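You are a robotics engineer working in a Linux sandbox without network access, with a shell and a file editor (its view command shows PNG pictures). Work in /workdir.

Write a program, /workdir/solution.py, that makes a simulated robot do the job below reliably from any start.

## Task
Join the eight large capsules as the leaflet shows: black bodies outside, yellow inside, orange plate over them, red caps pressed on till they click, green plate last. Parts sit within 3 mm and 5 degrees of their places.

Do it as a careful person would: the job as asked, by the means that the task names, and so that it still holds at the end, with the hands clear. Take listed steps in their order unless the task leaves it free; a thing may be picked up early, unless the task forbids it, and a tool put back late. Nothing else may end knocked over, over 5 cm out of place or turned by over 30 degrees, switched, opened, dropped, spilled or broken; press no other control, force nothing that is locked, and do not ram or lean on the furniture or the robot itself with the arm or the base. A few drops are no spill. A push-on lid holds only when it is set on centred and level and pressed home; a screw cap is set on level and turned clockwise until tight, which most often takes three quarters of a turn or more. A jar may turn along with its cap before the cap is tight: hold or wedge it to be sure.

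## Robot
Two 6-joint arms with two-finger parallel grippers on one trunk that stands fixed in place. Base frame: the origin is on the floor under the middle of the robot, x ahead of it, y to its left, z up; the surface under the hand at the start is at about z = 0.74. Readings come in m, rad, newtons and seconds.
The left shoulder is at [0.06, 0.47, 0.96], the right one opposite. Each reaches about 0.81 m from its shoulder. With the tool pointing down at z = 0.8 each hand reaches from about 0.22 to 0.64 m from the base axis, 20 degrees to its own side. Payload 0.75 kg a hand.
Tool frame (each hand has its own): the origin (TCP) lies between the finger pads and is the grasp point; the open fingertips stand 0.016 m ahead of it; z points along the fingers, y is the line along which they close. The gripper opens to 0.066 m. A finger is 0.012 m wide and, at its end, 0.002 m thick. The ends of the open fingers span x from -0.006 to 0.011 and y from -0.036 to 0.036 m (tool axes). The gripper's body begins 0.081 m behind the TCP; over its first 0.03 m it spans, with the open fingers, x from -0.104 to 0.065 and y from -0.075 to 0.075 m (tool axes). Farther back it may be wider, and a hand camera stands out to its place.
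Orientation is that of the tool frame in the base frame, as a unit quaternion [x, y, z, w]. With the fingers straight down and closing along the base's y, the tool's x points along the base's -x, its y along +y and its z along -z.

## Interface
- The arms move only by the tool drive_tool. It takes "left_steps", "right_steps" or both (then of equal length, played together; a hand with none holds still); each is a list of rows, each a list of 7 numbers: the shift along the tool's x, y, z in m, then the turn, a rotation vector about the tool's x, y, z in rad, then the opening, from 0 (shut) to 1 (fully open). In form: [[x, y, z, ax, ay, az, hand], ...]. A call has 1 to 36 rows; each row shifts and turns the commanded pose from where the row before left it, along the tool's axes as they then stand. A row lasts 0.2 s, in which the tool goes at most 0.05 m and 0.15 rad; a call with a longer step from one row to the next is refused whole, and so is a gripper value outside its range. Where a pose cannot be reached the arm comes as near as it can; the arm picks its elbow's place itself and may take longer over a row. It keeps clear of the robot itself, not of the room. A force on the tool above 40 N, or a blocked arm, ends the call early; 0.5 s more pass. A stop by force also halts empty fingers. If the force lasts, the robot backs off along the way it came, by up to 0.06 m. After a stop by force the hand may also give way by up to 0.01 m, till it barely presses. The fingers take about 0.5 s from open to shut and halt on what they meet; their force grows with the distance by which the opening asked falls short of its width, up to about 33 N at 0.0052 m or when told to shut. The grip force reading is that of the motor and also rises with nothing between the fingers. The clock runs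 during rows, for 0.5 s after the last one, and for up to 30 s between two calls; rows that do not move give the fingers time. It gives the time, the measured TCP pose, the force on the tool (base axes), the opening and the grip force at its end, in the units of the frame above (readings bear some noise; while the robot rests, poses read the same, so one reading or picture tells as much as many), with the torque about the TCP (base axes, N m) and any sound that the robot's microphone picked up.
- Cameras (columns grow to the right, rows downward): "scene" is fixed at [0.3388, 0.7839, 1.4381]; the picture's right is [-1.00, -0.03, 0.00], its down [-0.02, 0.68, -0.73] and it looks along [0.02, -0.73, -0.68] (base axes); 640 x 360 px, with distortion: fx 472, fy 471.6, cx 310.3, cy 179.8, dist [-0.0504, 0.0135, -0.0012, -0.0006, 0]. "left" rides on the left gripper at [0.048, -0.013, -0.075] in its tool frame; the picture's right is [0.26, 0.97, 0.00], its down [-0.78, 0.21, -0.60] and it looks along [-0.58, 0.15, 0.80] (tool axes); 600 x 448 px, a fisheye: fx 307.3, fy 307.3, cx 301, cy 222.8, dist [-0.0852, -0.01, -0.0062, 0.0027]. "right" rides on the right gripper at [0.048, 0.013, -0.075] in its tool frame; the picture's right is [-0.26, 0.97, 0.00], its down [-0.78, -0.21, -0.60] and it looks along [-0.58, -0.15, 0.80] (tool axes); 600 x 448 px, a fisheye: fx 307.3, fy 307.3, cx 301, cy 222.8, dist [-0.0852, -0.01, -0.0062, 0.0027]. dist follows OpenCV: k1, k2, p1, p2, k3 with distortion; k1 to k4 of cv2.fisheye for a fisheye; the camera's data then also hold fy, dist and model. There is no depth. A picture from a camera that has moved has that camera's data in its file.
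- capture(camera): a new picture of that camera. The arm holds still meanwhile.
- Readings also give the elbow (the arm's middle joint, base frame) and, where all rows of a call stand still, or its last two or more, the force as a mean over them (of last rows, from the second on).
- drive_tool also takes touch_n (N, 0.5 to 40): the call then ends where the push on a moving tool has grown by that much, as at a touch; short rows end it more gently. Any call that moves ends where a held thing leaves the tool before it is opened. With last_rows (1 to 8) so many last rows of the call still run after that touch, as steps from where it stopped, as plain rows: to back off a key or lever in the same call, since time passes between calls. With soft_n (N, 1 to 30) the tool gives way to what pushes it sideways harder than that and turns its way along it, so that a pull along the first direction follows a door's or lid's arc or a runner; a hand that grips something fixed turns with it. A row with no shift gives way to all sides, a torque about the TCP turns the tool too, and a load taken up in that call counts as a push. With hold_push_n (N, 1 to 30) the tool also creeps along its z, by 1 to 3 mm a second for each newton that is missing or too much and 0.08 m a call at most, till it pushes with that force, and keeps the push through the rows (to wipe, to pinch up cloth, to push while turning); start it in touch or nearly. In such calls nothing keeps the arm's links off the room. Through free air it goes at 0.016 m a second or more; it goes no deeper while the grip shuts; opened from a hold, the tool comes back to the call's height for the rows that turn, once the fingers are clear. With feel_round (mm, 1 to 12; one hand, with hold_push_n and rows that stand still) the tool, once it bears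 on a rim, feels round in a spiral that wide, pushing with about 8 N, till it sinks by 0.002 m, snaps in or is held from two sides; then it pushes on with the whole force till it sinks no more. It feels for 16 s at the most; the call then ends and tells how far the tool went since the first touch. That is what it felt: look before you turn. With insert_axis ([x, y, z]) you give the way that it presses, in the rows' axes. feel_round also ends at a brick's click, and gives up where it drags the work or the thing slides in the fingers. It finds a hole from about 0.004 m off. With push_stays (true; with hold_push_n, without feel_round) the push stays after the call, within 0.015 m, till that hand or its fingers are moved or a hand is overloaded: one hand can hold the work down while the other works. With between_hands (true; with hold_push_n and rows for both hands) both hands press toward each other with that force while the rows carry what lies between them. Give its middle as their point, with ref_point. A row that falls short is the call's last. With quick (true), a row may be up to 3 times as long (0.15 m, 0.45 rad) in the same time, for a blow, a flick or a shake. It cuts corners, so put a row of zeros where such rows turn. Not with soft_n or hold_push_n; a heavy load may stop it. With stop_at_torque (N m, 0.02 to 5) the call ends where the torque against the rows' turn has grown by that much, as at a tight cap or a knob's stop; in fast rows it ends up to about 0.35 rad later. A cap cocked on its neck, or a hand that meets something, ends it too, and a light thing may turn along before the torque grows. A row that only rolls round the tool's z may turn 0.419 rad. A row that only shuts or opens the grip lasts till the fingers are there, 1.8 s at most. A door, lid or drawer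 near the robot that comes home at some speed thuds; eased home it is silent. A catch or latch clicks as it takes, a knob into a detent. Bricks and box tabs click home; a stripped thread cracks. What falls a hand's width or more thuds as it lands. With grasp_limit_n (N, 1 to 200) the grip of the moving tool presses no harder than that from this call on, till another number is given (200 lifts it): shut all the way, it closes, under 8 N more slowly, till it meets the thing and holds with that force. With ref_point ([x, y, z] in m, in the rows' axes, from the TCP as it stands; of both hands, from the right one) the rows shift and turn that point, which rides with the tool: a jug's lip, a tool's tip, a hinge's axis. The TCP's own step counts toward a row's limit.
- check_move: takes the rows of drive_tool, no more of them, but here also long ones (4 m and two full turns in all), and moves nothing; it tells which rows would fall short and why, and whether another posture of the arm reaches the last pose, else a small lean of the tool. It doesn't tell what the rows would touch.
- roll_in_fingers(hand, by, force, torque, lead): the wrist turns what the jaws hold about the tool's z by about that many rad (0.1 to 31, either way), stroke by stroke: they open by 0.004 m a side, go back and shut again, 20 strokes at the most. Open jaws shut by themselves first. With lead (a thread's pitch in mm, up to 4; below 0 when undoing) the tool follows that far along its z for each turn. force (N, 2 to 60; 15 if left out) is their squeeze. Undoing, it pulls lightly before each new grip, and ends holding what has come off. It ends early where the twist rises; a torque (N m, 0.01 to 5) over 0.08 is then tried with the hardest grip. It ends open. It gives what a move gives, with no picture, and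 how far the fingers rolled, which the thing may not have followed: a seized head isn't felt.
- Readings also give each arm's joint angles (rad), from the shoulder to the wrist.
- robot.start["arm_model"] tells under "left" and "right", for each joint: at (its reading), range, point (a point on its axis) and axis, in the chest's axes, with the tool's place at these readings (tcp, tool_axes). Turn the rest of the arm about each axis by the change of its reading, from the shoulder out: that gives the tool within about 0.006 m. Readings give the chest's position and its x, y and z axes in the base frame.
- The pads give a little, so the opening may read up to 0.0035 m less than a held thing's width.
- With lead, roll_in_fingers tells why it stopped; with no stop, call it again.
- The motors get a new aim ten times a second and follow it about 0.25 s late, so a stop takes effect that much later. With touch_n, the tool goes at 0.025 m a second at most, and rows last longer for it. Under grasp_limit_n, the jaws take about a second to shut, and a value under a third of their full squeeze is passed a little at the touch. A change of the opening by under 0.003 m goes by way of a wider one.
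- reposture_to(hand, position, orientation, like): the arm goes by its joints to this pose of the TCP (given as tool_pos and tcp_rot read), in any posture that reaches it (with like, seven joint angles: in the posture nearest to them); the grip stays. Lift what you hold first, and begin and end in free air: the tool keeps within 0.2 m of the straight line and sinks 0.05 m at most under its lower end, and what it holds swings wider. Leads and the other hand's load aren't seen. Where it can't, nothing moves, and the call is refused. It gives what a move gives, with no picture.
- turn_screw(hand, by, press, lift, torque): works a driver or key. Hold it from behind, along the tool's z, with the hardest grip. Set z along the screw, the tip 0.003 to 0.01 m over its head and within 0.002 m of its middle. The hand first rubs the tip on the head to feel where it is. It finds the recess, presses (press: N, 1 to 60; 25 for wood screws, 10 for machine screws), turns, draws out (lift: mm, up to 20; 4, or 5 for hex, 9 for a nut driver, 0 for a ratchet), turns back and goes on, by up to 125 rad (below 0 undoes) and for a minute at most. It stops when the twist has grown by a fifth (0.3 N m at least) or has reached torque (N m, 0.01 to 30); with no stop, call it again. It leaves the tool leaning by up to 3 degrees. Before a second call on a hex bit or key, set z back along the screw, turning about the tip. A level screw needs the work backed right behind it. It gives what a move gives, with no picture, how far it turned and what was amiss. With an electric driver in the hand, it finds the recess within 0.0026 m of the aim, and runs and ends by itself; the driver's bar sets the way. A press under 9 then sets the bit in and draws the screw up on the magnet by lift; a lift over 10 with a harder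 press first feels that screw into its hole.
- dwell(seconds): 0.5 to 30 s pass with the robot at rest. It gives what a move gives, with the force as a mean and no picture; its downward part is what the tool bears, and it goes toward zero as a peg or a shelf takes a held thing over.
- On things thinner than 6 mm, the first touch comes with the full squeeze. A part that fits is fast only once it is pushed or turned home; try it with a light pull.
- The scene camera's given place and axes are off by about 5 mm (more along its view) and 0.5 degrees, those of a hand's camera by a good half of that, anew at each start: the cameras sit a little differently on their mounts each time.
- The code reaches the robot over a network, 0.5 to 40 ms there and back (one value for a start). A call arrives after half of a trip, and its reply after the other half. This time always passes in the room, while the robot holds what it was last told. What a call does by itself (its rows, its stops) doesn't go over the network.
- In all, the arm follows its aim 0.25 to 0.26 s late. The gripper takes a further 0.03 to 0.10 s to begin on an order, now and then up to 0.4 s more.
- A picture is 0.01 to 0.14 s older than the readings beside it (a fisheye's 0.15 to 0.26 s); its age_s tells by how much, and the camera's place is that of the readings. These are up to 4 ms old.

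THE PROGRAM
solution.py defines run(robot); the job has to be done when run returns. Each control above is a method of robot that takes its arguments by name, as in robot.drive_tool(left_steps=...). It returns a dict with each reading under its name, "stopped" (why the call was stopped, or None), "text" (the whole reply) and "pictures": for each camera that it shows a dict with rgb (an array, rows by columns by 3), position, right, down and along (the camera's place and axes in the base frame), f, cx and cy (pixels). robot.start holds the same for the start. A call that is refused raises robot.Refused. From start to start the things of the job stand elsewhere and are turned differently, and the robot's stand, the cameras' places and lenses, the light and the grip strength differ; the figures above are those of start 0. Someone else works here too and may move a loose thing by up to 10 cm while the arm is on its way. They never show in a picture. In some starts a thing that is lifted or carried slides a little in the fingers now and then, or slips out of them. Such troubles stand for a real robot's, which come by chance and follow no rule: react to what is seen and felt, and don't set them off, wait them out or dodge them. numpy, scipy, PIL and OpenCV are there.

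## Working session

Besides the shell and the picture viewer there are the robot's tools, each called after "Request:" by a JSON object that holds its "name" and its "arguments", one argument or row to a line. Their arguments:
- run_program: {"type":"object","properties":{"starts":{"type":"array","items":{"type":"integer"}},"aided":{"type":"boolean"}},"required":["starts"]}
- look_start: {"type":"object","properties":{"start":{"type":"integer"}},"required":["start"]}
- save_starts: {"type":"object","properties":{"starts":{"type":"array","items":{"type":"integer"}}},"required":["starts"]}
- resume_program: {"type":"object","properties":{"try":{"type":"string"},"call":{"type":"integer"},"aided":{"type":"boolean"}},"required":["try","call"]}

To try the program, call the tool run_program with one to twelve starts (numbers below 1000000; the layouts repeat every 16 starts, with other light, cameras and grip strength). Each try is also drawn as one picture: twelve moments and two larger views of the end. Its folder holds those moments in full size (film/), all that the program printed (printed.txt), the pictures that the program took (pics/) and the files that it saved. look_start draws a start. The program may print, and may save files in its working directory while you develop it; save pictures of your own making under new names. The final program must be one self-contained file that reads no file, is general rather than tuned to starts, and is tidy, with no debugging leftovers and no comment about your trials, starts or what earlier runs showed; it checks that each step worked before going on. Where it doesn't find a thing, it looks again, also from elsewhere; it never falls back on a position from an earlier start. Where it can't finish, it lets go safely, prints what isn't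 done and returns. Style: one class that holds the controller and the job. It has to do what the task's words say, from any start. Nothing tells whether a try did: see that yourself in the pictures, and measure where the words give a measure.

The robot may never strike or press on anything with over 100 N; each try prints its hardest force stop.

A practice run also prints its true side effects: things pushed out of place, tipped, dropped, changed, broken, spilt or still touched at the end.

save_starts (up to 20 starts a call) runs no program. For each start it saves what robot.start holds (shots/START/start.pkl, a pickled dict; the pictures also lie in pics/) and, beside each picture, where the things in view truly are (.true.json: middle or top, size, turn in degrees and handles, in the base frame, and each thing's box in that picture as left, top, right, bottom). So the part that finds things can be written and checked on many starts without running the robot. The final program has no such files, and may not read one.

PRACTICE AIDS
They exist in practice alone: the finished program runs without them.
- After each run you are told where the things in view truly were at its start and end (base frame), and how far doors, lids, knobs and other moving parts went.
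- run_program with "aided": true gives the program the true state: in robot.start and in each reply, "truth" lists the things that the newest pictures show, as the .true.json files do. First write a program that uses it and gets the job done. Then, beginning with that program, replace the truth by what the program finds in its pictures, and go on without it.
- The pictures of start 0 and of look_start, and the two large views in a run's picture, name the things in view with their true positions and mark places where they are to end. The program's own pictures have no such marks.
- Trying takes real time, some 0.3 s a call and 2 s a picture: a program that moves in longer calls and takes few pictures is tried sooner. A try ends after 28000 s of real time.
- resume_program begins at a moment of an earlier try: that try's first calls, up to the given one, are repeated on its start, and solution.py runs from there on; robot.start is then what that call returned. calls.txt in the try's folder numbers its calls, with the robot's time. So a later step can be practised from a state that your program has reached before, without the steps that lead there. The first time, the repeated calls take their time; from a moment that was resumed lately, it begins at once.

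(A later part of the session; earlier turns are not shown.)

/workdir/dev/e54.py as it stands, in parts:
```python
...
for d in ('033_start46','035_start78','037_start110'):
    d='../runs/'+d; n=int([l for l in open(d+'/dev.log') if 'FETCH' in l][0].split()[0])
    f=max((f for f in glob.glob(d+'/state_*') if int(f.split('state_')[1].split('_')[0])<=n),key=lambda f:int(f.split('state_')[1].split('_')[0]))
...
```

Request:
{"name": "run_program", "arguments": {
  "starts": [112,114,115,117,119,120,121,123,124,125,126,142],
  "aided": true
}}

```text
start 112: the program ran to its end; ended at 1073 s after 692 calls; force stops 0; side effects: none; picture: runs/038_start112/film.png
truly, at the start (base frame, m): large charcoal capsule body middle [0.464, 0.371, 0.757], turned 73.0 degrees; large turmeric capsule body middle [0.247, 0.027, 0.757], turned -11.0 degrees; large turmeric capsule body middle [0.278, 0.096, 0.769], turned -41.0 degrees; large charcoal capsule body middle [0.501, 0.209, 0.769], turned -117.0 degrees; large charcoal capsule body middle [0.338, 0.333, 0.757], turned 119.0 degrees; large turmeric capsule body middle [0.258, 0.229, 0.757], turned 29.0 degrees; large turmeric capsule body middle [0.518, 0.335, 0.757], turned 127.0 degrees; large charcoal capsule body middle [0.548, 0.153, 0.769], turned -35.0 degrees; large middle plate middle [0.345, 0.01, 0.767], turned -90.0 degrees; large capping plate middle [0.56, -0.203, 0.77], turned -90.0 degrees; large red cap middle [0.626, -0.261, 0.75], turned 163.0 degrees; large red cap middle [0.421, -0.246, 0.762], turned 117.0 degrees; large red cap middle [0.404, -0.192, 0.762], turned 146.0 degrees; large red cap middle [0.506, -0.346, 0.75], turned 20.0 degrees; large red cap middle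 [0.58, 0.057, 0.762], turned 12.0 degrees; large red cap middle [0.568, 0.016, 0.762], turned -108.0 degrees
truly, at the end (base frame, m): large charcoal capsule body middle [0.457, 0.065, 0.781], turned -83.0 degrees; large turmeric capsule body middle [0.456, 0.029, 0.781], turned -53.0 degrees; large middle plate middle [0.47, 0.01, 0.781], turned -90.0 degrees; large capping plate middle [0.47, 0.01, 0.79], turned -90.0 degrees; large red cap middle [0.456, 0.029, 0.795], turned 178.0 degrees; large red cap middle [0.456, -0.008, 0.795], turned -73.0 degrees; large red cap middle [0.456, -0.044, 0.795], turned -52.0 degrees; large red cap middle [0.457, 0.065, 0.795], turned -108.0 degrees; large red cap middle [0.484, 0.028, 0.795], turned 101.0 degrees; large red cap middle [0.485, -0.008, 0.795], turned -73.0 degrees; large red cap middle [0.484, 0.064, 0.795], turned -58.0 degrees; large red cap middle [0.484, -0.043, 0.795], turned 39.0 degrees; cloth tray middle [0.375, -0.825, 0.762], turned -90.0 degrees
done

start 114: the program ran to its end; ended at 1336 s after 786 calls; force stops 0; side effects: none; picture: runs/038_start114/film.png
truly, at the start (base frame, m): large charcoal capsule body middle [0.601, -0.073, 0.769], turned 148.0 degrees; large turmeric capsule body middle [0.339, 0.172, 0.769], turned -14.0 degrees; large turmeric capsule body middle [0.555, 0.094, 0.769], turned 157.0 degrees; large charcoal capsule body middle [0.312, -0.186, 0.757], turned -72.0 degrees; large charcoal capsule body middle [0.542, 0.257, 0.769], turned -80.0 degrees; large turmeric capsule body middle [0.555, -0.19, 0.769], turned 78.0 degrees; large turmeric capsule body middle [0.314, -0.137, 0.757], turned 2.0 degrees; large charcoal capsule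 body middle [0.614, 0.183, 0.769], turned 32.0 degrees; large middle plate middle [0.395, -0.04, 0.767], turned -90.0 degrees; large capping plate middle [0.61, -0.253, 0.77], turned -90.0 degrees; large red cap middle [0.309, -0.055, 0.75], turned -10.0 degrees; large red cap middle [0.397, -0.208, 0.762], turned -25.0 degrees; large red cap middle [0.473, -0.318, 0.762], turned -147.0 degrees; large red cap middle [0.463, -0.221, 0.762], turned 82.0 degrees; large red cap middle [0.339, 0.062, 0.762], turned -78.0 degrees; large red cap middle [0.295, -0.017, 0.75], turned 85.0 degrees
truly, at the end (base frame, m): large middle plate middle [0.52, -0.04, 0.781], turned -90.0 degrees; large capping plate middle [0.52, -0.04, 0.79], turned -90.0 degrees; large red cap middle [0.534, -0.057, 0.795], turned -175.0 degrees; large red cap middle [0.506, -0.022, 0.795], turned 178.0 degrees; large red cap middle [0.506, -0.094, 0.795], turned 36.0 degrees; large red cap middle [0.534, -0.094, 0.795], turned -112.0 degrees; large red cap middle [0.534, -0.022, 0.795], turned -142.0 degrees; large red cap middle [0.534, 0.014, 0.795], turned -55.0 degrees; large red cap middle [0.506, -0.058, 0.795], turned -91.0 degrees; large red cap middle [0.507, 0.015, 0.795], turned 135.0 degrees; washing basket middle [0.467, 0.825, 0.77], turned -90.0 degrees; cloth tray middle [0.425, -0.875, 0.762], turned -90.0 degrees
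done

start 115: the program ran to its end; ended at 1370 s after 812 calls; force stops 0; side effects: none; picture: runs/038_start115/film.png
truly, at the start (base frame, m): large charcoal capsule body middle [0.515, 0.214, 0.769], turned -45.0 degrees; large turmeric capsule body middle [0.567, 0.076, 0.769], turned 161.0 degrees; large turmeric capsule body middle [0.607, -0.031, 0.757], turned 9.0 degrees; large charcoal capsule body middle [0.55, 0.221, 0.769], turned 56.0 degrees; large charcoal capsule body middle [0.28, 0.074, 0.769], turned -102.0 degrees; large turmeric capsule body middle [0.572, 0.018, 0.769], turned 146.0 degrees; large turmeric capsule body middle [0.316, 0.296, 0.769], turned 111.0 degrees; large charcoal capsule body middle [0.279, 0.12, 0.769], turned -129.0 degrees; large middle plate middle [0.345, 0.01, 0.767], turned -90.0 degrees; large capping plate middle [0.493, -0.326, 0.756], turned 84.0 degrees; large red cap middle [0.639, -0.107, 0.749], turned -155.0 degrees; large red cap middle [0.247, -0.036, 0.75], turned -133.0 degrees; large red cap middle [0.312, -0.144, 0.762], turned 127.0 degrees; large red cap middle [0.394, -0.142, 0.762], turned -140.0 degrees; large red cap middle [0.539, -0.025, 0.762], turned -83.0 degrees; large red cap middle [0.398, -0.097, 0.762], turned -168.0 degrees
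truly, at the end (base frame, m): large middle plate middle [0.47, 0.01, 0.781], turned -90.0 degrees; large capping plate middle [0.47, 0.011, 0.79], turned -90.0 degrees; large red cap middle [0.484, 0.064, 0.795], turned -177.0 degrees; large red cap middle [0.457, -0.008, 0.795], turned 99.0 degrees; large red cap middle [0.456, -0.044, 0.795], turned -71.0 degrees; large red cap middle [0.485, 0.029, 0.795], turned 69.0 degrees; large red cap middle [0.485, -0.044, 0.795], turned -16.0 degrees; large red cap middle [0.485, -0.007, 0.795], turned 31.0 degrees; large red cap middle [0.456, 0.065, 0.795], turned 126.0 degrees; large red cap middle [0.457, 0.028, 0.795], turned -3.0 degrees; green t-shirt middle [0.421, 0.75, 0.77], its own corners (two of the hem, then the upper outer ends) [[0.321, 0.766, 0.746], [0.465, 0.832, 0.753], [0.463, 0.804, 0.745], [0.341, 0.708, 0.745]], the middle of its top edge [0.456, 0.731, 0.754], 22% lying open; cloth tray middle [0.375, -0.825, 0.762], turned -90.0 degrees; washing basket middle [0.417, 0.875, 0.77], turned -90.0 degrees
done

start 117: the program ran to its end; ended at 1481 s after 898 calls; force stops 0; side effects: none; picture: runs/038_start117/film.png
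truly, at the start (base frame, m): large charcoal capsule body middle [0.401, 0.443, 0.757], turned -132.0 degrees; large turmeric capsule body middle [0.409, 0.288, 0.769], turned 17.0 degrees; large turmeric capsule body middle [0.404, 0.409, 0.769], turned 78.0 degrees; large charcoal capsule body middle [0.601, 0.454, 0.757], turned 16.0 degrees; large charcoal capsule body middle [0.363, 0.255, 0.757], turned -157.0 degrees; large turmeric capsule body middle [0.462, 0.486, 0.757], turned 88.0 degrees; large turmeric capsule body middle [0.646, 0.262, 0.769], turned -17.0 degrees; large charcoal capsule body middle [0.686, 0.193, 0.769], turned 173.0 degrees; large middle plate middle [0.445, 0.11, 0.767], turned -90.0 degrees; large capping plate middle [0.66, -0.103, 0.77], turned -90.0 degrees; large red cap middle [0.438, -0.262, 0.749], turned 50.0 degrees; large red cap middle [0.694, 0.163, 0.762], turned -170.0 degrees; large red cap middle [0.421, -0.146, 0.762], turned -135.0 degrees; large red cap middle [0.609, -0.231, 0.75], turned 164.0 degrees; large red cap middle [0.494, 0.243, 0.762], turned 158.0 degrees; large red cap middle [0.516, -0.055, 0.762], turned -90.0 degrees
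truly, at the end (base frame, m): large middle plate middle [0.57, 0.11, 0.781], turned -90.0 degrees; large capping plate middle [0.57, 0.11, 0.79], turned -90.0 degrees; large red cap middle [0.556, 0.164, 0.795], turned -170.0 degrees; large red cap middle [0.584, 0.092, 0.795], turned -133.0 degrees; large red cap middle [0.557, 0.056, 0.795], turned -52.0 degrees; large red cap middle [0.556, 0.091, 0.795], turned 154.0 degrees; large red cap middle [0.584, 0.128, 0.795], turned 32.0 degrees; large red cap middle [0.585, 0.055, 0.795], turned -45.0 degrees; large red cap middle [0.584, 0.164, 0.795], turned 179.0 degrees; large red cap middle [0.557, 0.128, 0.795], turned 122.0 degrees; cloth tray middle [0.475, -0.725, 0.762], turned -90.0 degrees
done

start 119: the program ran to its end; ended at 1572 s after 967 calls; force stops 0; side effects: none; picture: runs/038_start119/film.png
truly, at the start (base frame, m): large charcoal capsule body middle [0.5, 0.199, 0.769], turned -128.0 degrees; large turmeric capsule body middle [0.288, -0.066, 0.769], turned 27.0 degrees; large turmeric capsule body middle [0.545, -0.199, 0.769], turned -67.0 degrees; large charcoal capsule body middle [0.416, 0.169, 0.769], turned 141.0 degrees; large charcoal capsule body middle [0.392, 0.265, 0.757], turned -32.0 degrees; large turmeric capsule body middle [0.31, 0.079, 0.769], turned 175.0 degrees; large turmeric capsule body middle [0.387, -0.215, 0.769], turned -77.0 degrees; large charcoal capsule body middle [0.576, 0.095, 0.769], turned -140.0 degrees; large middle plate middle [0.345, -0.09, 0.767], turned -90.0 degrees; large capping plate middle [0.548, -0.466, 0.746], turned -12.0 degrees; large red cap middle [0.551, -0.076, 0.762], turned -113.0 degrees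; large red cap middle [0.522, -0.362, 0.762], turned -45.0 degrees; large red cap middle [0.538, -0.315, 0.762], turned -36.0 degrees; large red cap middle [0.262, -0.184, 0.75], turned -97.0 degrees; large red cap middle [0.499, -0.234, 0.762], turned 9.0 degrees; large red cap middle [0.34, -0.428, 0.75], turned -22.0 degrees
truly, at the end (base frame, m): large middle plate middle [0.47, -0.09, 0.781], turned 90.0 degrees; large capping plate middle [0.47, -0.09, 0.79], turned -90.0 degrees; large red cap middle [0.484, -0.108, 0.795], turned -114.0 degrees; large red cap middle [0.456, -0.108, 0.795], turned 29.0 degrees; large red cap middle [0.456, -0.145, 0.795], turned 1.0 degrees; large red cap middle [0.484, -0.036, 0.795], turned 105.0 degrees; large red cap middle [0.484, -0.144, 0.795], turned 161.0 degrees; large red cap middle [0.456, -0.072, 0.795], turned 91.0 degrees; large red cap middle [0.456, -0.037, 0.795], turned 94.0 degrees; large red cap middle [0.484, -0.072, 0.795], turned -139.0 degrees; green t-shirt middle [0.421, 0.65, 0.77], its own corners (two of the hem, then the upper outer ends) [[0.321, 0.666, 0.746], [0.465, 0.732, 0.753], [0.463, 0.704, 0.745], [0.341, 0.608, 0.745]], the middle of its top edge [0.456, 0.631, 0.754], 22% lying open; washing basket middle [0.417, 0.775, 0.77], turned -90.0 degrees; orange t-shirt middle [0.41, 0.889, 0.779], its own corners (two of the hem, then the upper outer ends) [[0.405, 0.935, 0.747], [0.398, 0.894, 0.745], [0.338, 0.843, 0.745], [0.513, 0.909, 0.745]], the middle of its top edge [0.425, 0.836, 0.751], 20% lying open; cloth tray middle [0.375, -0.925, 0.762], turned -90.0 degrees
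done

start 120: the program ran to its end; ended at 1334 s after 801 calls; force stops 0; side effects: none; picture: runs/038_start120/film.png
truly, at the start (base frame, m): large charcoal capsule body middle [0.621, 0.118, 0.769], turned -33.0 degrees; large turmeric capsule body middle [0.317, 0.247, 0.757], turned -5.0 degrees; large turmeric capsule body middle [0.591, 0.066, 0.769], turned -23.0 degrees; large charcoal capsule body middle [0.31, 0.069, 0.757], turned 76.0 degrees; large charcoal capsule body middle [0.603, 0.281, 0.769], turned -103.0 degrees; large turmeric capsule body middle [0.632, 0.172, 0.769], turned 32.0 degrees; large turmeric capsule body middle [0.315, 0.153, 0.757], turned 135.0 degrees; large charcoal capsule body middle [0.545, 0.356, 0.769], turned 30.0 degrees; large middle plate middle [0.395, 0.06, 0.767], turned -90.0 degrees; large capping plate middle [0.61, -0.153, 0.77], turned -90.0 degrees; large red cap middle [0.313, -0.223, 0.75], turned 106.0 degrees; large red cap middle [0.587, -0.279, 0.75], turned -46.0 degrees; large red cap middle [0.338, -0.287, 0.75], turned 153.0 degrees; large red cap middle [0.407, -0.069, 0.762], turned -16.0 degrees; large red cap middle [0.532, -0.128, 0.762], turned 65.0 degrees; large red cap middle [0.462, -0.102, 0.762], turned 145.0 degrees
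truly, at the end (base frame, m): large middle plate middle [0.52, 0.06, 0.781], turned -90.0 degrees; large capping plate middle [0.521, 0.06, 0.79], turned -90.0 degrees; large red cap middle [0.506, 0.042, 0.795], turned -14.0 degrees; large red cap middle [0.506, 0.078, 0.795], turned -130.0 degrees; large red cap middle [0.506, 0.114, 0.795], turned -129.0 degrees; large red cap middle [0.534, 0.078, 0.795], turned 8.0 degrees; large red cap middle [0.534, 0.042, 0.795], turned 111.0 degrees; large red cap middle [0.534, 0.006, 0.795], turned 38.0 degrees; large red cap middle [0.506, 0.006, 0.795], turned -25.0 degrees; large red cap middle [0.534, 0.114, 0.795], turned -115.0 degrees; cloth tray middle [0.425, -0.775, 0.762], turned -90.0 degrees; green t-shirt middle [0.471, 0.8, 0.77], its own corners (two of the hem, then the upper outer ends) [[0.371, 0.816, 0.746], [0.515, 0.882, 0.753], [0.513, 0.854, 0.745], [0.391, 0.758, 0.745]], the middle of its top edge [0.506, 0.781, 0.754], 22% lying open
done

start 121: the program ran to its end; ended at 1328 s after 821 calls; force stops 0; side effects: none; picture: runs/038_start121/film.png
truly, at the start (base frame, m): large charcoal capsule body middle [0.309, 0.152, 0.757], turned -105.0 degrees; large turmeric capsule body middle [0.446, 0.108, 0.769], turned -77.0 degrees; large turmeric capsule body middle [0.337, 0.096, 0.769], turned -13.0 degrees; large charcoal capsule body middle [0.303, 0.028, 0.757], turned 94.0 degrees; large charcoal capsule body middle [0.403, 0.327, 0.757], turned -44.0 degrees; large turmeric capsule body middle [0.551, 0.24, 0.769], turned 72.0 degrees; large turmeric capsule body middle [0.462, 0.156, 0.769], turned 117.0 degrees; large charcoal capsule body middle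 [0.449, 0.288, 0.757], turned 87.0 degrees; large middle plate middle [0.395, -0.04, 0.767], turned -90.0 degrees; large capping plate middle [0.61, -0.253, 0.77], turned -90.0 degrees; large red cap middle [0.398, -0.367, 0.75], turned -39.0 degrees; large red cap middle [0.339, -0.203, 0.762], turned -54.0 degrees; large red cap middle [0.668, -0.296, 0.75], turned 157.0 degrees; large red cap middle [0.308, -0.064, 0.75], turned 173.0 degrees; large red cap middle [0.302, -0.142, 0.75], turned -129.0 degrees; large red cap middle [0.614, 0.03, 0.762], turned -60.0 degrees
truly, at the end (base frame, m): large charcoal capsule body middle [0.534, 0.014, 0.781], turned 54.0 degrees; large turmeric capsule body middle [0.534, -0.057, 0.781], turned -104.0 degrees; large turmeric capsule body middle [0.507, -0.057, 0.781], turned -70.0 degrees; large charcoal capsule body middle [0.534, -0.093, 0.781], turned 11.0 degrees; large charcoal capsule body middle [0.506, 0.015, 0.781], turned 144.0 degrees; large turmeric capsule body middle [0.506, -0.021, 0.781], turned 146.0 degrees; large turmeric capsule body middle [0.534, -0.022, 0.781], turned -169.0 degrees; large charcoal capsule body middle [0.507, -0.093, 0.781], turned -173.0 degrees; large middle plate middle [0.52, -0.04, 0.781], turned -90.0 degrees; large capping plate middle [0.52, -0.039, 0.79], turned -90.0 degrees; large red cap middle [0.506, 0.015, 0.795], turned -114.0 degrees; large red cap middle [0.507, -0.093, 0.795], turned 101.0 degrees; large red cap middle [0.506, -0.021, 0.795], turned 180.0 degrees; large red cap middle [0.534, 0.014, 0.795], turned 14.0 degrees; large red cap middle [0.507, -0.057, 0.795], turned 73.0 degrees; large red cap middle [0.534, -0.093, 0.795], turned -8.0 degrees
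done

start 123: the program ran to its end; ended at 1582 s after 1033 calls; force stops 0; side effects: none; picture: runs/038_start123/film.png
truly, at the start (base frame, m): large charcoal capsule body middle [0.377, 0.238, 0.757], turned 29.0 degrees; large turmeric capsule body middle [0.488, 0.075, 0.769], turned -79.0 degrees; large turmeric capsule body middle [0.369, 0.273, 0.757], turned 49.0 degrees; large charcoal capsule body middle [0.478, 0.262, 0.757], turned 28.0 degrees; large charcoal capsule body middle [0.426, 0.268, 0.757], turned -44.0 degrees; large turmeric capsule body middle [0.539, 0.124, 0.769], turned -24.0 degrees; large turmeric capsule body middle [0.307, 0.046, 0.769], turned -107.0 degrees; large charcoal capsule body middle [0.553, 0.039, 0.769], turned 11.0 degrees; large middle plate middle [0.345, -0.09, 0.767], turned -90.0 degrees; large capping plate middle [0.576, -0.39, 0.758], turned -1.0 degrees; large red cap middle [0.51, -0.244, 0.762], turned -166.0 degrees; large red cap middle [0.278, -0.137, 0.762], turned 122.0 degrees; large red cap middle [0.314, -0.311, 0.762], turned 50.0 degrees; large red cap middle [0.373, -0.212, 0.762], turned -142.0 degrees; large red cap middle [0.319, -0.456, 0.75], turned 155.0 degrees; large red cap middle [0.29, -0.074, 0.762], turned -104.0 degrees
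truly, at the end (base frame, m): large charcoal capsule body middle [0.484, -0.035, 0.781], turned 145.0 degrees; large turmeric capsule body middle [0.484, -0.108, 0.781], turned -11.0 degrees; large turmeric capsule body middle [0.457, -0.071, 0.781], turned -101.0 degrees; large charcoal capsule body middle [0.456, -0.144, 0.781], turned -11.0 degrees; large charcoal capsule body middle [0.456, -0.036, 0.781], turned 161.0 degrees; large turmeric capsule body middle [0.484, -0.072, 0.781], turned 44.0 degrees; large turmeric capsule body middle [0.456, -0.108, 0.781], turned -169.0 degrees; large charcoal capsule body middle [0.484, -0.143, 0.781], turned -101.0 degrees; large middle plate middle [0.47, -0.089, 0.781], turned -90.0 degrees; large capping plate middle [0.47, -0.089, 0.79], turned 90.0 degrees; large red cap middle [0.484, -0.143, 0.795], turned -40.0 degrees; large red cap middle [0.484, -0.035, 0.795], turned -95.0 degrees; large red cap middle [0.456, -0.144, 0.795], turned 142.0 degrees; large red cap middle [0.456, -0.036, 0.795], turned 70.0 degrees; large red cap middle [0.456, -0.071, 0.795], turned 39.0 degrees; large red cap middle [0.484, -0.072, 0.795], turned 30.0 degrees
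done

start 124: the program ran to its end; ended at 1579 s after 908 calls; force stops 0; side effects: none; picture: runs/038_start124/film.png
truly, at the start (base frame, m): large charcoal capsule body middle [0.346, 0.355, 0.769], turned 46.0 degrees; large turmeric capsule body middle [0.451, 0.073, 0.769], turned -105.0 degrees; large turmeric capsule body middle [0.608, 0.235, 0.769], turned 158.0 degrees; large charcoal capsule body middle [0.44, -0.07, 0.769], turned 12.0 degrees; large charcoal capsule body middle [0.334, 0.391, 0.757], turned 33.0 degrees; large turmeric capsule body middle [0.373, -0.061, 0.769], turned -159.0 degrees; large turmeric capsule body middle [0.454, 0.253, 0.769], turned -26.0 degrees; large charcoal capsule body middle [0.455, 0.135, 0.769], turned 4.0 degrees; large middle plate middle [0.395, 0.06, 0.767], turned -90.0 degrees; large capping plate middle [0.622, 0.023, 0.758], turned 92.0 degrees; large red cap middle [0.302, -0.179, 0.75], turned -36.0 degrees; large red cap middle [0.297, 0.178, 0.75], turned 67.0 degrees; large red cap middle [0.453, 0.104, 0.762], turned -89.0 degrees; large red cap middle [0.655, -0.226, 0.75], turned -157.0 degrees; large red cap middle [0.549, -0.125, 0.762], turned 15.0 degrees; large red cap middle [0.347, -0.239, 0.762], turned -23.0 degrees
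truly, at the end (base frame, m): large middle plate middle [0.52, 0.06, 0.781], turned -90.0 degrees; large capping plate middle [0.622, 0.023, 0.758], turned 91.0 degrees; large red cap middle [0.506, 0.006, 0.795], turned 166.0 degrees; large red cap middle [0.535, 0.078, 0.795], turned -54.0 degrees; large red cap middle [0.534, 0.006, 0.795], turned -135.0 degrees; large red cap middle [0.535, 0.114, 0.795], turned 84.0 degrees; large red cap middle [0.534, 0.041, 0.795], turned -59.0 degrees; large red cap middle [0.506, 0.042, 0.795], turned 142.0 degrees; large red cap middle [0.507, 0.113, 0.795], turned -180.0 degrees; large red cap middle [0.506, 0.078, 0.795], turned 166.0 degrees; cloth tray middle [0.425, -0.775, 0.762], turned -90.0 degrees; green t-shirt middle [0.471, 0.8, 0.77], its own corners (two of the hem, then the upper outer ends) [[0.37, 0.816, 0.746], [0.514, 0.882, 0.753], [0.512, 0.855, 0.745], [0.391, 0.759, 0.745]], the middle of its top edge [0.505, 0.781, 0.754], 22% lying open
not done: step 18 (green)

start 125: the program ran to its end; ended at 1525 s after 925 calls; force stops 0; side effects: none; picture: runs/038_start125/film.png
truly, at the start (base frame, m): large charcoal capsule body middle [0.299, 0.066, 0.747], turned 95.0 degrees; large turmeric capsule body middle [0.375, 0.259, 0.757], turned -71.0 degrees; large turmeric capsule body middle [0.33, -0.006, 0.769], turned 63.0 degrees; large charcoal capsule body middle [0.578, 0.202, 0.769], turned 56.0 degrees; large charcoal capsule body middle [0.516, 0.285, 0.757], turned -176.0 degrees; large turmeric capsule body middle [0.459, -0.23, 0.769], turned 51.0 degrees; large turmeric capsule body middle [0.557, 0.114, 0.769], turned -20.0 degrees; large charcoal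 capsule body middle [0.562, 0.047, 0.769], turned -87.0 degrees; large middle plate middle [0.395, -0.09, 0.767], turned -90.0 degrees; large capping plate middle [0.578, -0.436, 0.756], turned -75.0 degrees; large red cap middle [0.306, -0.276, 0.75], turned 44.0 degrees; large red cap middle [0.388, -0.47, 0.75], turned -107.0 degrees; large red cap middle [0.453, -0.101, 0.762], turned 178.0 degrees; large red cap middle [0.34, -0.298, 0.762], turned 78.0 degrees; large red cap middle [0.594, 0.01, 0.762], turned 19.0 degrees; large red cap middle [0.467, -0.357, 0.762], turned 99.0 degrees
truly, at the end (base frame, m): large charcoal capsule body middle [0.506, -0.144, 0.781], turned -176.0 degrees; large turmeric capsule body middle [0.506, -0.072, 0.781], turned 100.0 degrees; large turmeric capsule body middle [0.507, -0.108, 0.781], turned -81.0 degrees; large charcoal capsule body middle [0.506, -0.036, 0.781], turned -56.0 degrees; large middle plate middle [0.52, -0.089, 0.781], turned -90.0 degrees; large capping plate middle [0.52, -0.091, 0.79], turned -90.0 degrees; large red cap middle [0.506, -0.144, 0.795], turned -127.0 degrees; large red cap middle [0.506, -0.072, 0.795], turned -23.0 degrees; large red cap middle [0.535, -0.144, 0.795], turned -115.0 degrees; large red cap middle [0.534, -0.072, 0.795], turned -34.0 degrees; large red cap middle [0.534, -0.036, 0.795], turned 46.0 degrees; large red cap middle [0.534, -0.108, 0.795], turned 5.0 degrees; large red cap middle [0.507, -0.108, 0.795], turned -30.0 degrees; large red cap middle [0.506, -0.036, 0.795], turned -170.0 degrees; green t-shirt middle [0.471, 0.65, 0.77], its own corners (two of the hem, then the upper outer ends) [[0.371, 0.666, 0.746], [0.515, 0.732, 0.753], [0.513, 0.704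, 0.745], [0.391, 0.608, 0.745]], the middle of its top edge [0.506, 0.631, 0.754], 22% lying open; washing basket middle [0.467, 0.775, 0.77], turned -90.0 degrees
done

start 126: the program ran to its end; ended at 1502 s after 881 calls; force stops 0; side effects: none; picture: runs/038_start126/film.png
truly, at the start (base frame, m): large charcoal capsule body middle [0.42, 0.225, 0.769], turned -6.0 degrees; large turmeric capsule body middle [0.677, 0.223, 0.769], turned -146.0 degrees; large turmeric capsule body middle [0.618, 0.172, 0.769], turned -42.0 degrees; large charcoal capsule body middle [0.673, -0.051, 0.769], turned 77.0 degrees; large charcoal capsule body middle [0.382, 0.252, 0.769], turned 57.0 degrees; large turmeric capsule body middle [0.504, 0.218, 0.769], turned -100.0 degrees; large turmeric capsule body middle [0.358, -0.027, 0.757], turned 90.0 degrees; large charcoal capsule body middle [0.391, 0.295, 0.769], turned -84.0 degrees; large middle plate middle [0.445, 0.01, 0.767], turned -90.0 degrees; large capping plate middle [0.511, -0.398, 0.746], turned -7.0 degrees; large red cap middle [0.425, -0.263, 0.762], turned 143.0 degrees; large red cap middle [0.379, -0.323, 0.75], turned 156.0 degrees; large red cap middle [0.538, -0.282, 0.762], turned -137.0 degrees; large red cap middle [0.687, -0.124, 0.762], turned 162.0 degrees; large red cap middle [0.61, -0.256, 0.762], turned 141.0 degrees; large red cap middle [0.469, -0.138, 0.762], turned -127.0 degrees
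truly, at the end (base frame, m): large middle plate middle [0.57, 0.01, 0.781], turned -90.0 degrees; large capping plate middle [0.57, 0.011, 0.79], turned -90.0 degrees; large red cap middle [0.557, -0.007, 0.795], turned -45.0 degrees; large red cap middle [0.557, 0.028, 0.795], turned -83.0 degrees; large red cap middle [0.557, -0.043, 0.795], turned 168.0 degrees; large red cap middle [0.584, -0.044, 0.795], turned 121.0 degrees; large red cap middle [0.584, 0.028, 0.795], turned 169.0 degrees; large red cap middle [0.584, -0.008, 0.795], turned 177.0 degrees; large red cap middle [0.584, 0.064, 0.795], turned 39.0 degrees; large red cap middle [0.556, 0.065, 0.795], turned -63.0 degrees; cloth tray middle [0.475, -0.825, 0.762], turned -90.0 degrees
done

start 142: the program ran to its end; ended at 1751 s after 1022 calls; force stops 0; side effects: none; picture: runs/038_start142/film.png
truly, at the start (base frame, m): large charcoal capsule body middle [0.42, 0.225, 0.769], turned -6.0 degrees; large turmeric capsule body middle [0.677, 0.223, 0.769], turned -146.0 degrees; large turmeric capsule body middle [0.618, 0.172, 0.769], turned -42.0 degrees; large charcoal capsule body middle [0.673, -0.051, 0.769], turned 77.0 degrees; large charcoal capsule body middle [0.382, 0.252, 0.769], turned 57.0 degrees; large turmeric capsule body middle [0.504, 0.218, 0.769], turned -100.0 degrees; large turmeric capsule body middle [0.358, -0.027, 0.757], turned 90.0 degrees; large charcoal capsule body middle [0.391, 0.295, 0.769], turned -84.0 degrees; large middle plate middle [0.445, 0.01, 0.767], turned -90.0 degrees; large capping plate middle [0.511, -0.398, 0.746], turned -7.0 degrees; large red cap middle [0.425, -0.263, 0.762], turned 143.0 degrees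; large red cap middle [0.379, -0.323, 0.75], turned 156.0 degrees; large red cap middle [0.538, -0.282, 0.762], turned -137.0 degrees; large red cap middle [0.687, -0.124, 0.762], turned 162.0 degrees; large red cap middle [0.61, -0.256, 0.762], turned 141.0 degrees; large red cap middle [0.469, -0.138, 0.762], turned -127.0 degrees
truly, at the end (base frame, m): large middle plate middle [0.57, 0.01, 0.781], turned -90.0 degrees; large capping plate middle [0.57, 0.01, 0.79], turned -90.0 degrees; large red cap middle [0.556, -0.008, 0.795], turned -33.0 degrees; large red cap middle [0.557, 0.028, 0.795], turned -92.0 degrees; large red cap middle [0.556, -0.044, 0.795], turned 171.0 degrees; large red cap middle [0.584, -0.044, 0.795], turned 129.0 degrees; large red cap middle [0.584, 0.028, 0.795], turned -179.0 degrees; large red cap middle [0.585, -0.008, 0.795], turned 176.0 degrees; large red cap middle [0.584, 0.063, 0.795], turned 36.0 degrees; large red cap middle [0.555, 0.065, 0.795], turned -104.0 degrees; cloth tray middle [0.475, -0.825, 0.762], turned -90.0 degrees
done
```

```bash
cd /workdir; grep "SETBACK\|STRAIGHT\|PRESS\|LOOSEN\|SEARCH\|FETCH\|out of reach\|stopped" runs/038*/dev.log | cut -c15-150 | sed 's/\/dev.log//' | grep -v "^124"; sed -n '/STEP 17/,$p' runs/038_start124/dev.log | cut -c1-150 | head -30
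```

```text
114: 671  1116   LOOSEN (0.4,0.5,14.4) tilt 0.1
114: 697  1151   LOOSEN (0.6,-0.4,13.9) tilt 2.2
114: 723  1200   LOOSEN (0.3,-0.3,9.4) tilt -3.3
114: 749  1251 SETBACK do_step the green part is not in its seat
114: 759  1274   LOOSEN (0.3,-0.5,11.1) tilt -2.8
115: 143   270 SETBACK do_step the yellow part is not where it was seen
115: 791  1335   LOOSEN (0.3,-1.1,9.8) tilt 4.3
117:  50   115 SETBACK do_step the yellow part is not where it was seen
117: 880  1453   LOOSEN (-0.9,-0.1,12.7) tilt -3.9
119: 488   782   PRESS (14.0,-18.0,794.5) tilt 0.0
119: 545   857   PRESS (14.0,18.0,794.5) tilt 0.0
119: 563   885 SETBACK do_step the red part has moved
119: 566   890 SETBACK do_step there is no way to take the red part
119: 693  1062   FETCH
119:   #700 ['stopped in row 4 (right hand): the held thing left the tool; the commanded pose is now the measured one']
119: 700  1074 SETBACK do_step the right arm was stopped: stopped in row 4 (right hand): the held thing left the tool; the comma
119: 700  1074 SETBACK check_grip the red part is not in the right hand
119: 703  1078 SEARCH red
119: 709  1086 SETBACK do_step there is no way to take the red part
119: 714  1099   FETCH
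119:   #765 ['stopped in row 1 (right hand): the held thing left the tool; the commanded pose is now the measured one']
119: 766  1201 SETBACK do_step the fingers did not take the red part properly
119: 769  1205 SEARCH red
119: 775  1216 SETBACK do_step there is no way to take the red part
119: 778  1220   FETCH
119: 946  1530   LOOSEN (0.5,-0.3,13.3) tilt 0.0
120: 693  1140   LOOSEN (-0.2,-0.6,10.1) tilt 5.2
120: 719  1192   LOOSEN (-0.1,-0.9,10.7) tilt 1.0
120: 742  1228   LOOSEN (-0.6,-0.6,8.8) tilt 3.5
120: 768  1268 SETBACK do_step the green part is not in its seat
120: 778  1291   LOOSEN (0.0,-0.5,8.1) tilt 3.5
121: 801  1297   LOOSEN (0.5,-0.2,8.9) tilt 4.9
123:  51   118 SETBACK do_step the yellow part is not where it was seen
123: 565   926 SETBACK do_step the red part does not go into its place
123: 628   990 SETBACK set_aside the red part does not go into its place
123:1011  1547   LOOSEN (0.0,0.7,14.3) tilt -0.0
125: 435   763 SETBACK do_step the red part has moved
125: 905  1492   LOOSEN (1.8,1.0,12.3) tilt 5.8
126: 663  1123 SETBACK do_step there is no way to take the red part
126: 709  1185   FETCH
126: 859  1452   LOOSEN (0.1,-0.5,12.9) tilt 0.2
142: 631  1094 SETBACK do_step there is no way to take the red part
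142: 667  1149   FETCH
142: 838  1396 SETBACK do_step the red part does not go into its place
142: 848  1411 SEARCH red
142:1000  1705   LOOSEN (-0.3,0.5,12.6) tilt -0.5
 805  1351 STEP 17 green
 807  1354   is_seated False sc 0.00 true-est(29.0,0.0,0.5) tilt 0/0
 811  1360   inspect (116.7,-38.8,787.6) lead 0.00 true-est(-14.7,1.8,-29.6) tilt 0/71
 811  1360   no route
 811  1360 SETBACK do_step there is no way to take the green part
 812  1362 STEP 17 green
 814  1364   is_seated False sc 0.00 true-est(29.0,0.0,0.5) tilt 0/0
 819  1378   inspect (120.2,-37.6,790.0) lead 0.00 true-est(-18.2,0.6,-32.0) tilt 0/80
 819  1378   no route
 819  1378 SETBACK do_step there is no way to take the green part
 820  1380 STEP 17 green
 824  1386   inspect (119.9,-38.9,788.7) lead 0.00 true-est(-17.9,1.9,-30.7) tilt 0/79
 824  1386   no route
 824  1386 SETBACK do_step there is no way to take the green part
 825  1388 STEP 17 green
 827  1390   is_seated False sc 0.09 true-est(1.0,0.0,0.5) tilt 0/0
 830  1400 SEARCH green
 858  1469    look sc 6 sh 0.07 step (-0.1,0.1,0.1)
 866  1485   found ['(119.9,-38.9,788.7)']
 869  1497   inspect (119.8,-38.8,787.1) lead 0.00 true-est(-17.8,1.8,-29.1) tilt 0/78
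 869  1497   no route
 869  1497 SETBACK do_step there is no way to take the green part
 870  1499 STEP 17 green
 872  1502   is_seated False sc 0.10 true-est(1.0,0.0,0.5) tilt 0/0
 876  1508   inspect (119.9,-37.4,787.2) lead 0.00 true-est(-17.9,0.4,-29.2) tilt 0/78
 876  1508   no route
 876  1508 SETBACK do_step there is no way to take the green part
 877  1510 STEP 17 green
 879  1513   is_seated False sc 0.10 true-est(1.0,0.0,0.5) tilt 0/0
 883  1518   inspect (120.1,-37.6,787.3) lead 0.00 true-est(-18.1,0.6,-29.3) tilt 0/79
```

```bash
cd /workdir; wc -l src/*.py
```

```text
  132 src/a_geometry.py
  210 src/b_vision.py
  115 src/c_kit.py
   93 src/d_room.py
  270 src/e_parts.py
  149 src/f_robot.py
  121 src/g_motion.py
  166 src/h_plan.py
  192 src/i_find.py
  239 src/j_handle.py
  117 src/k_job.py
 1804 total
```

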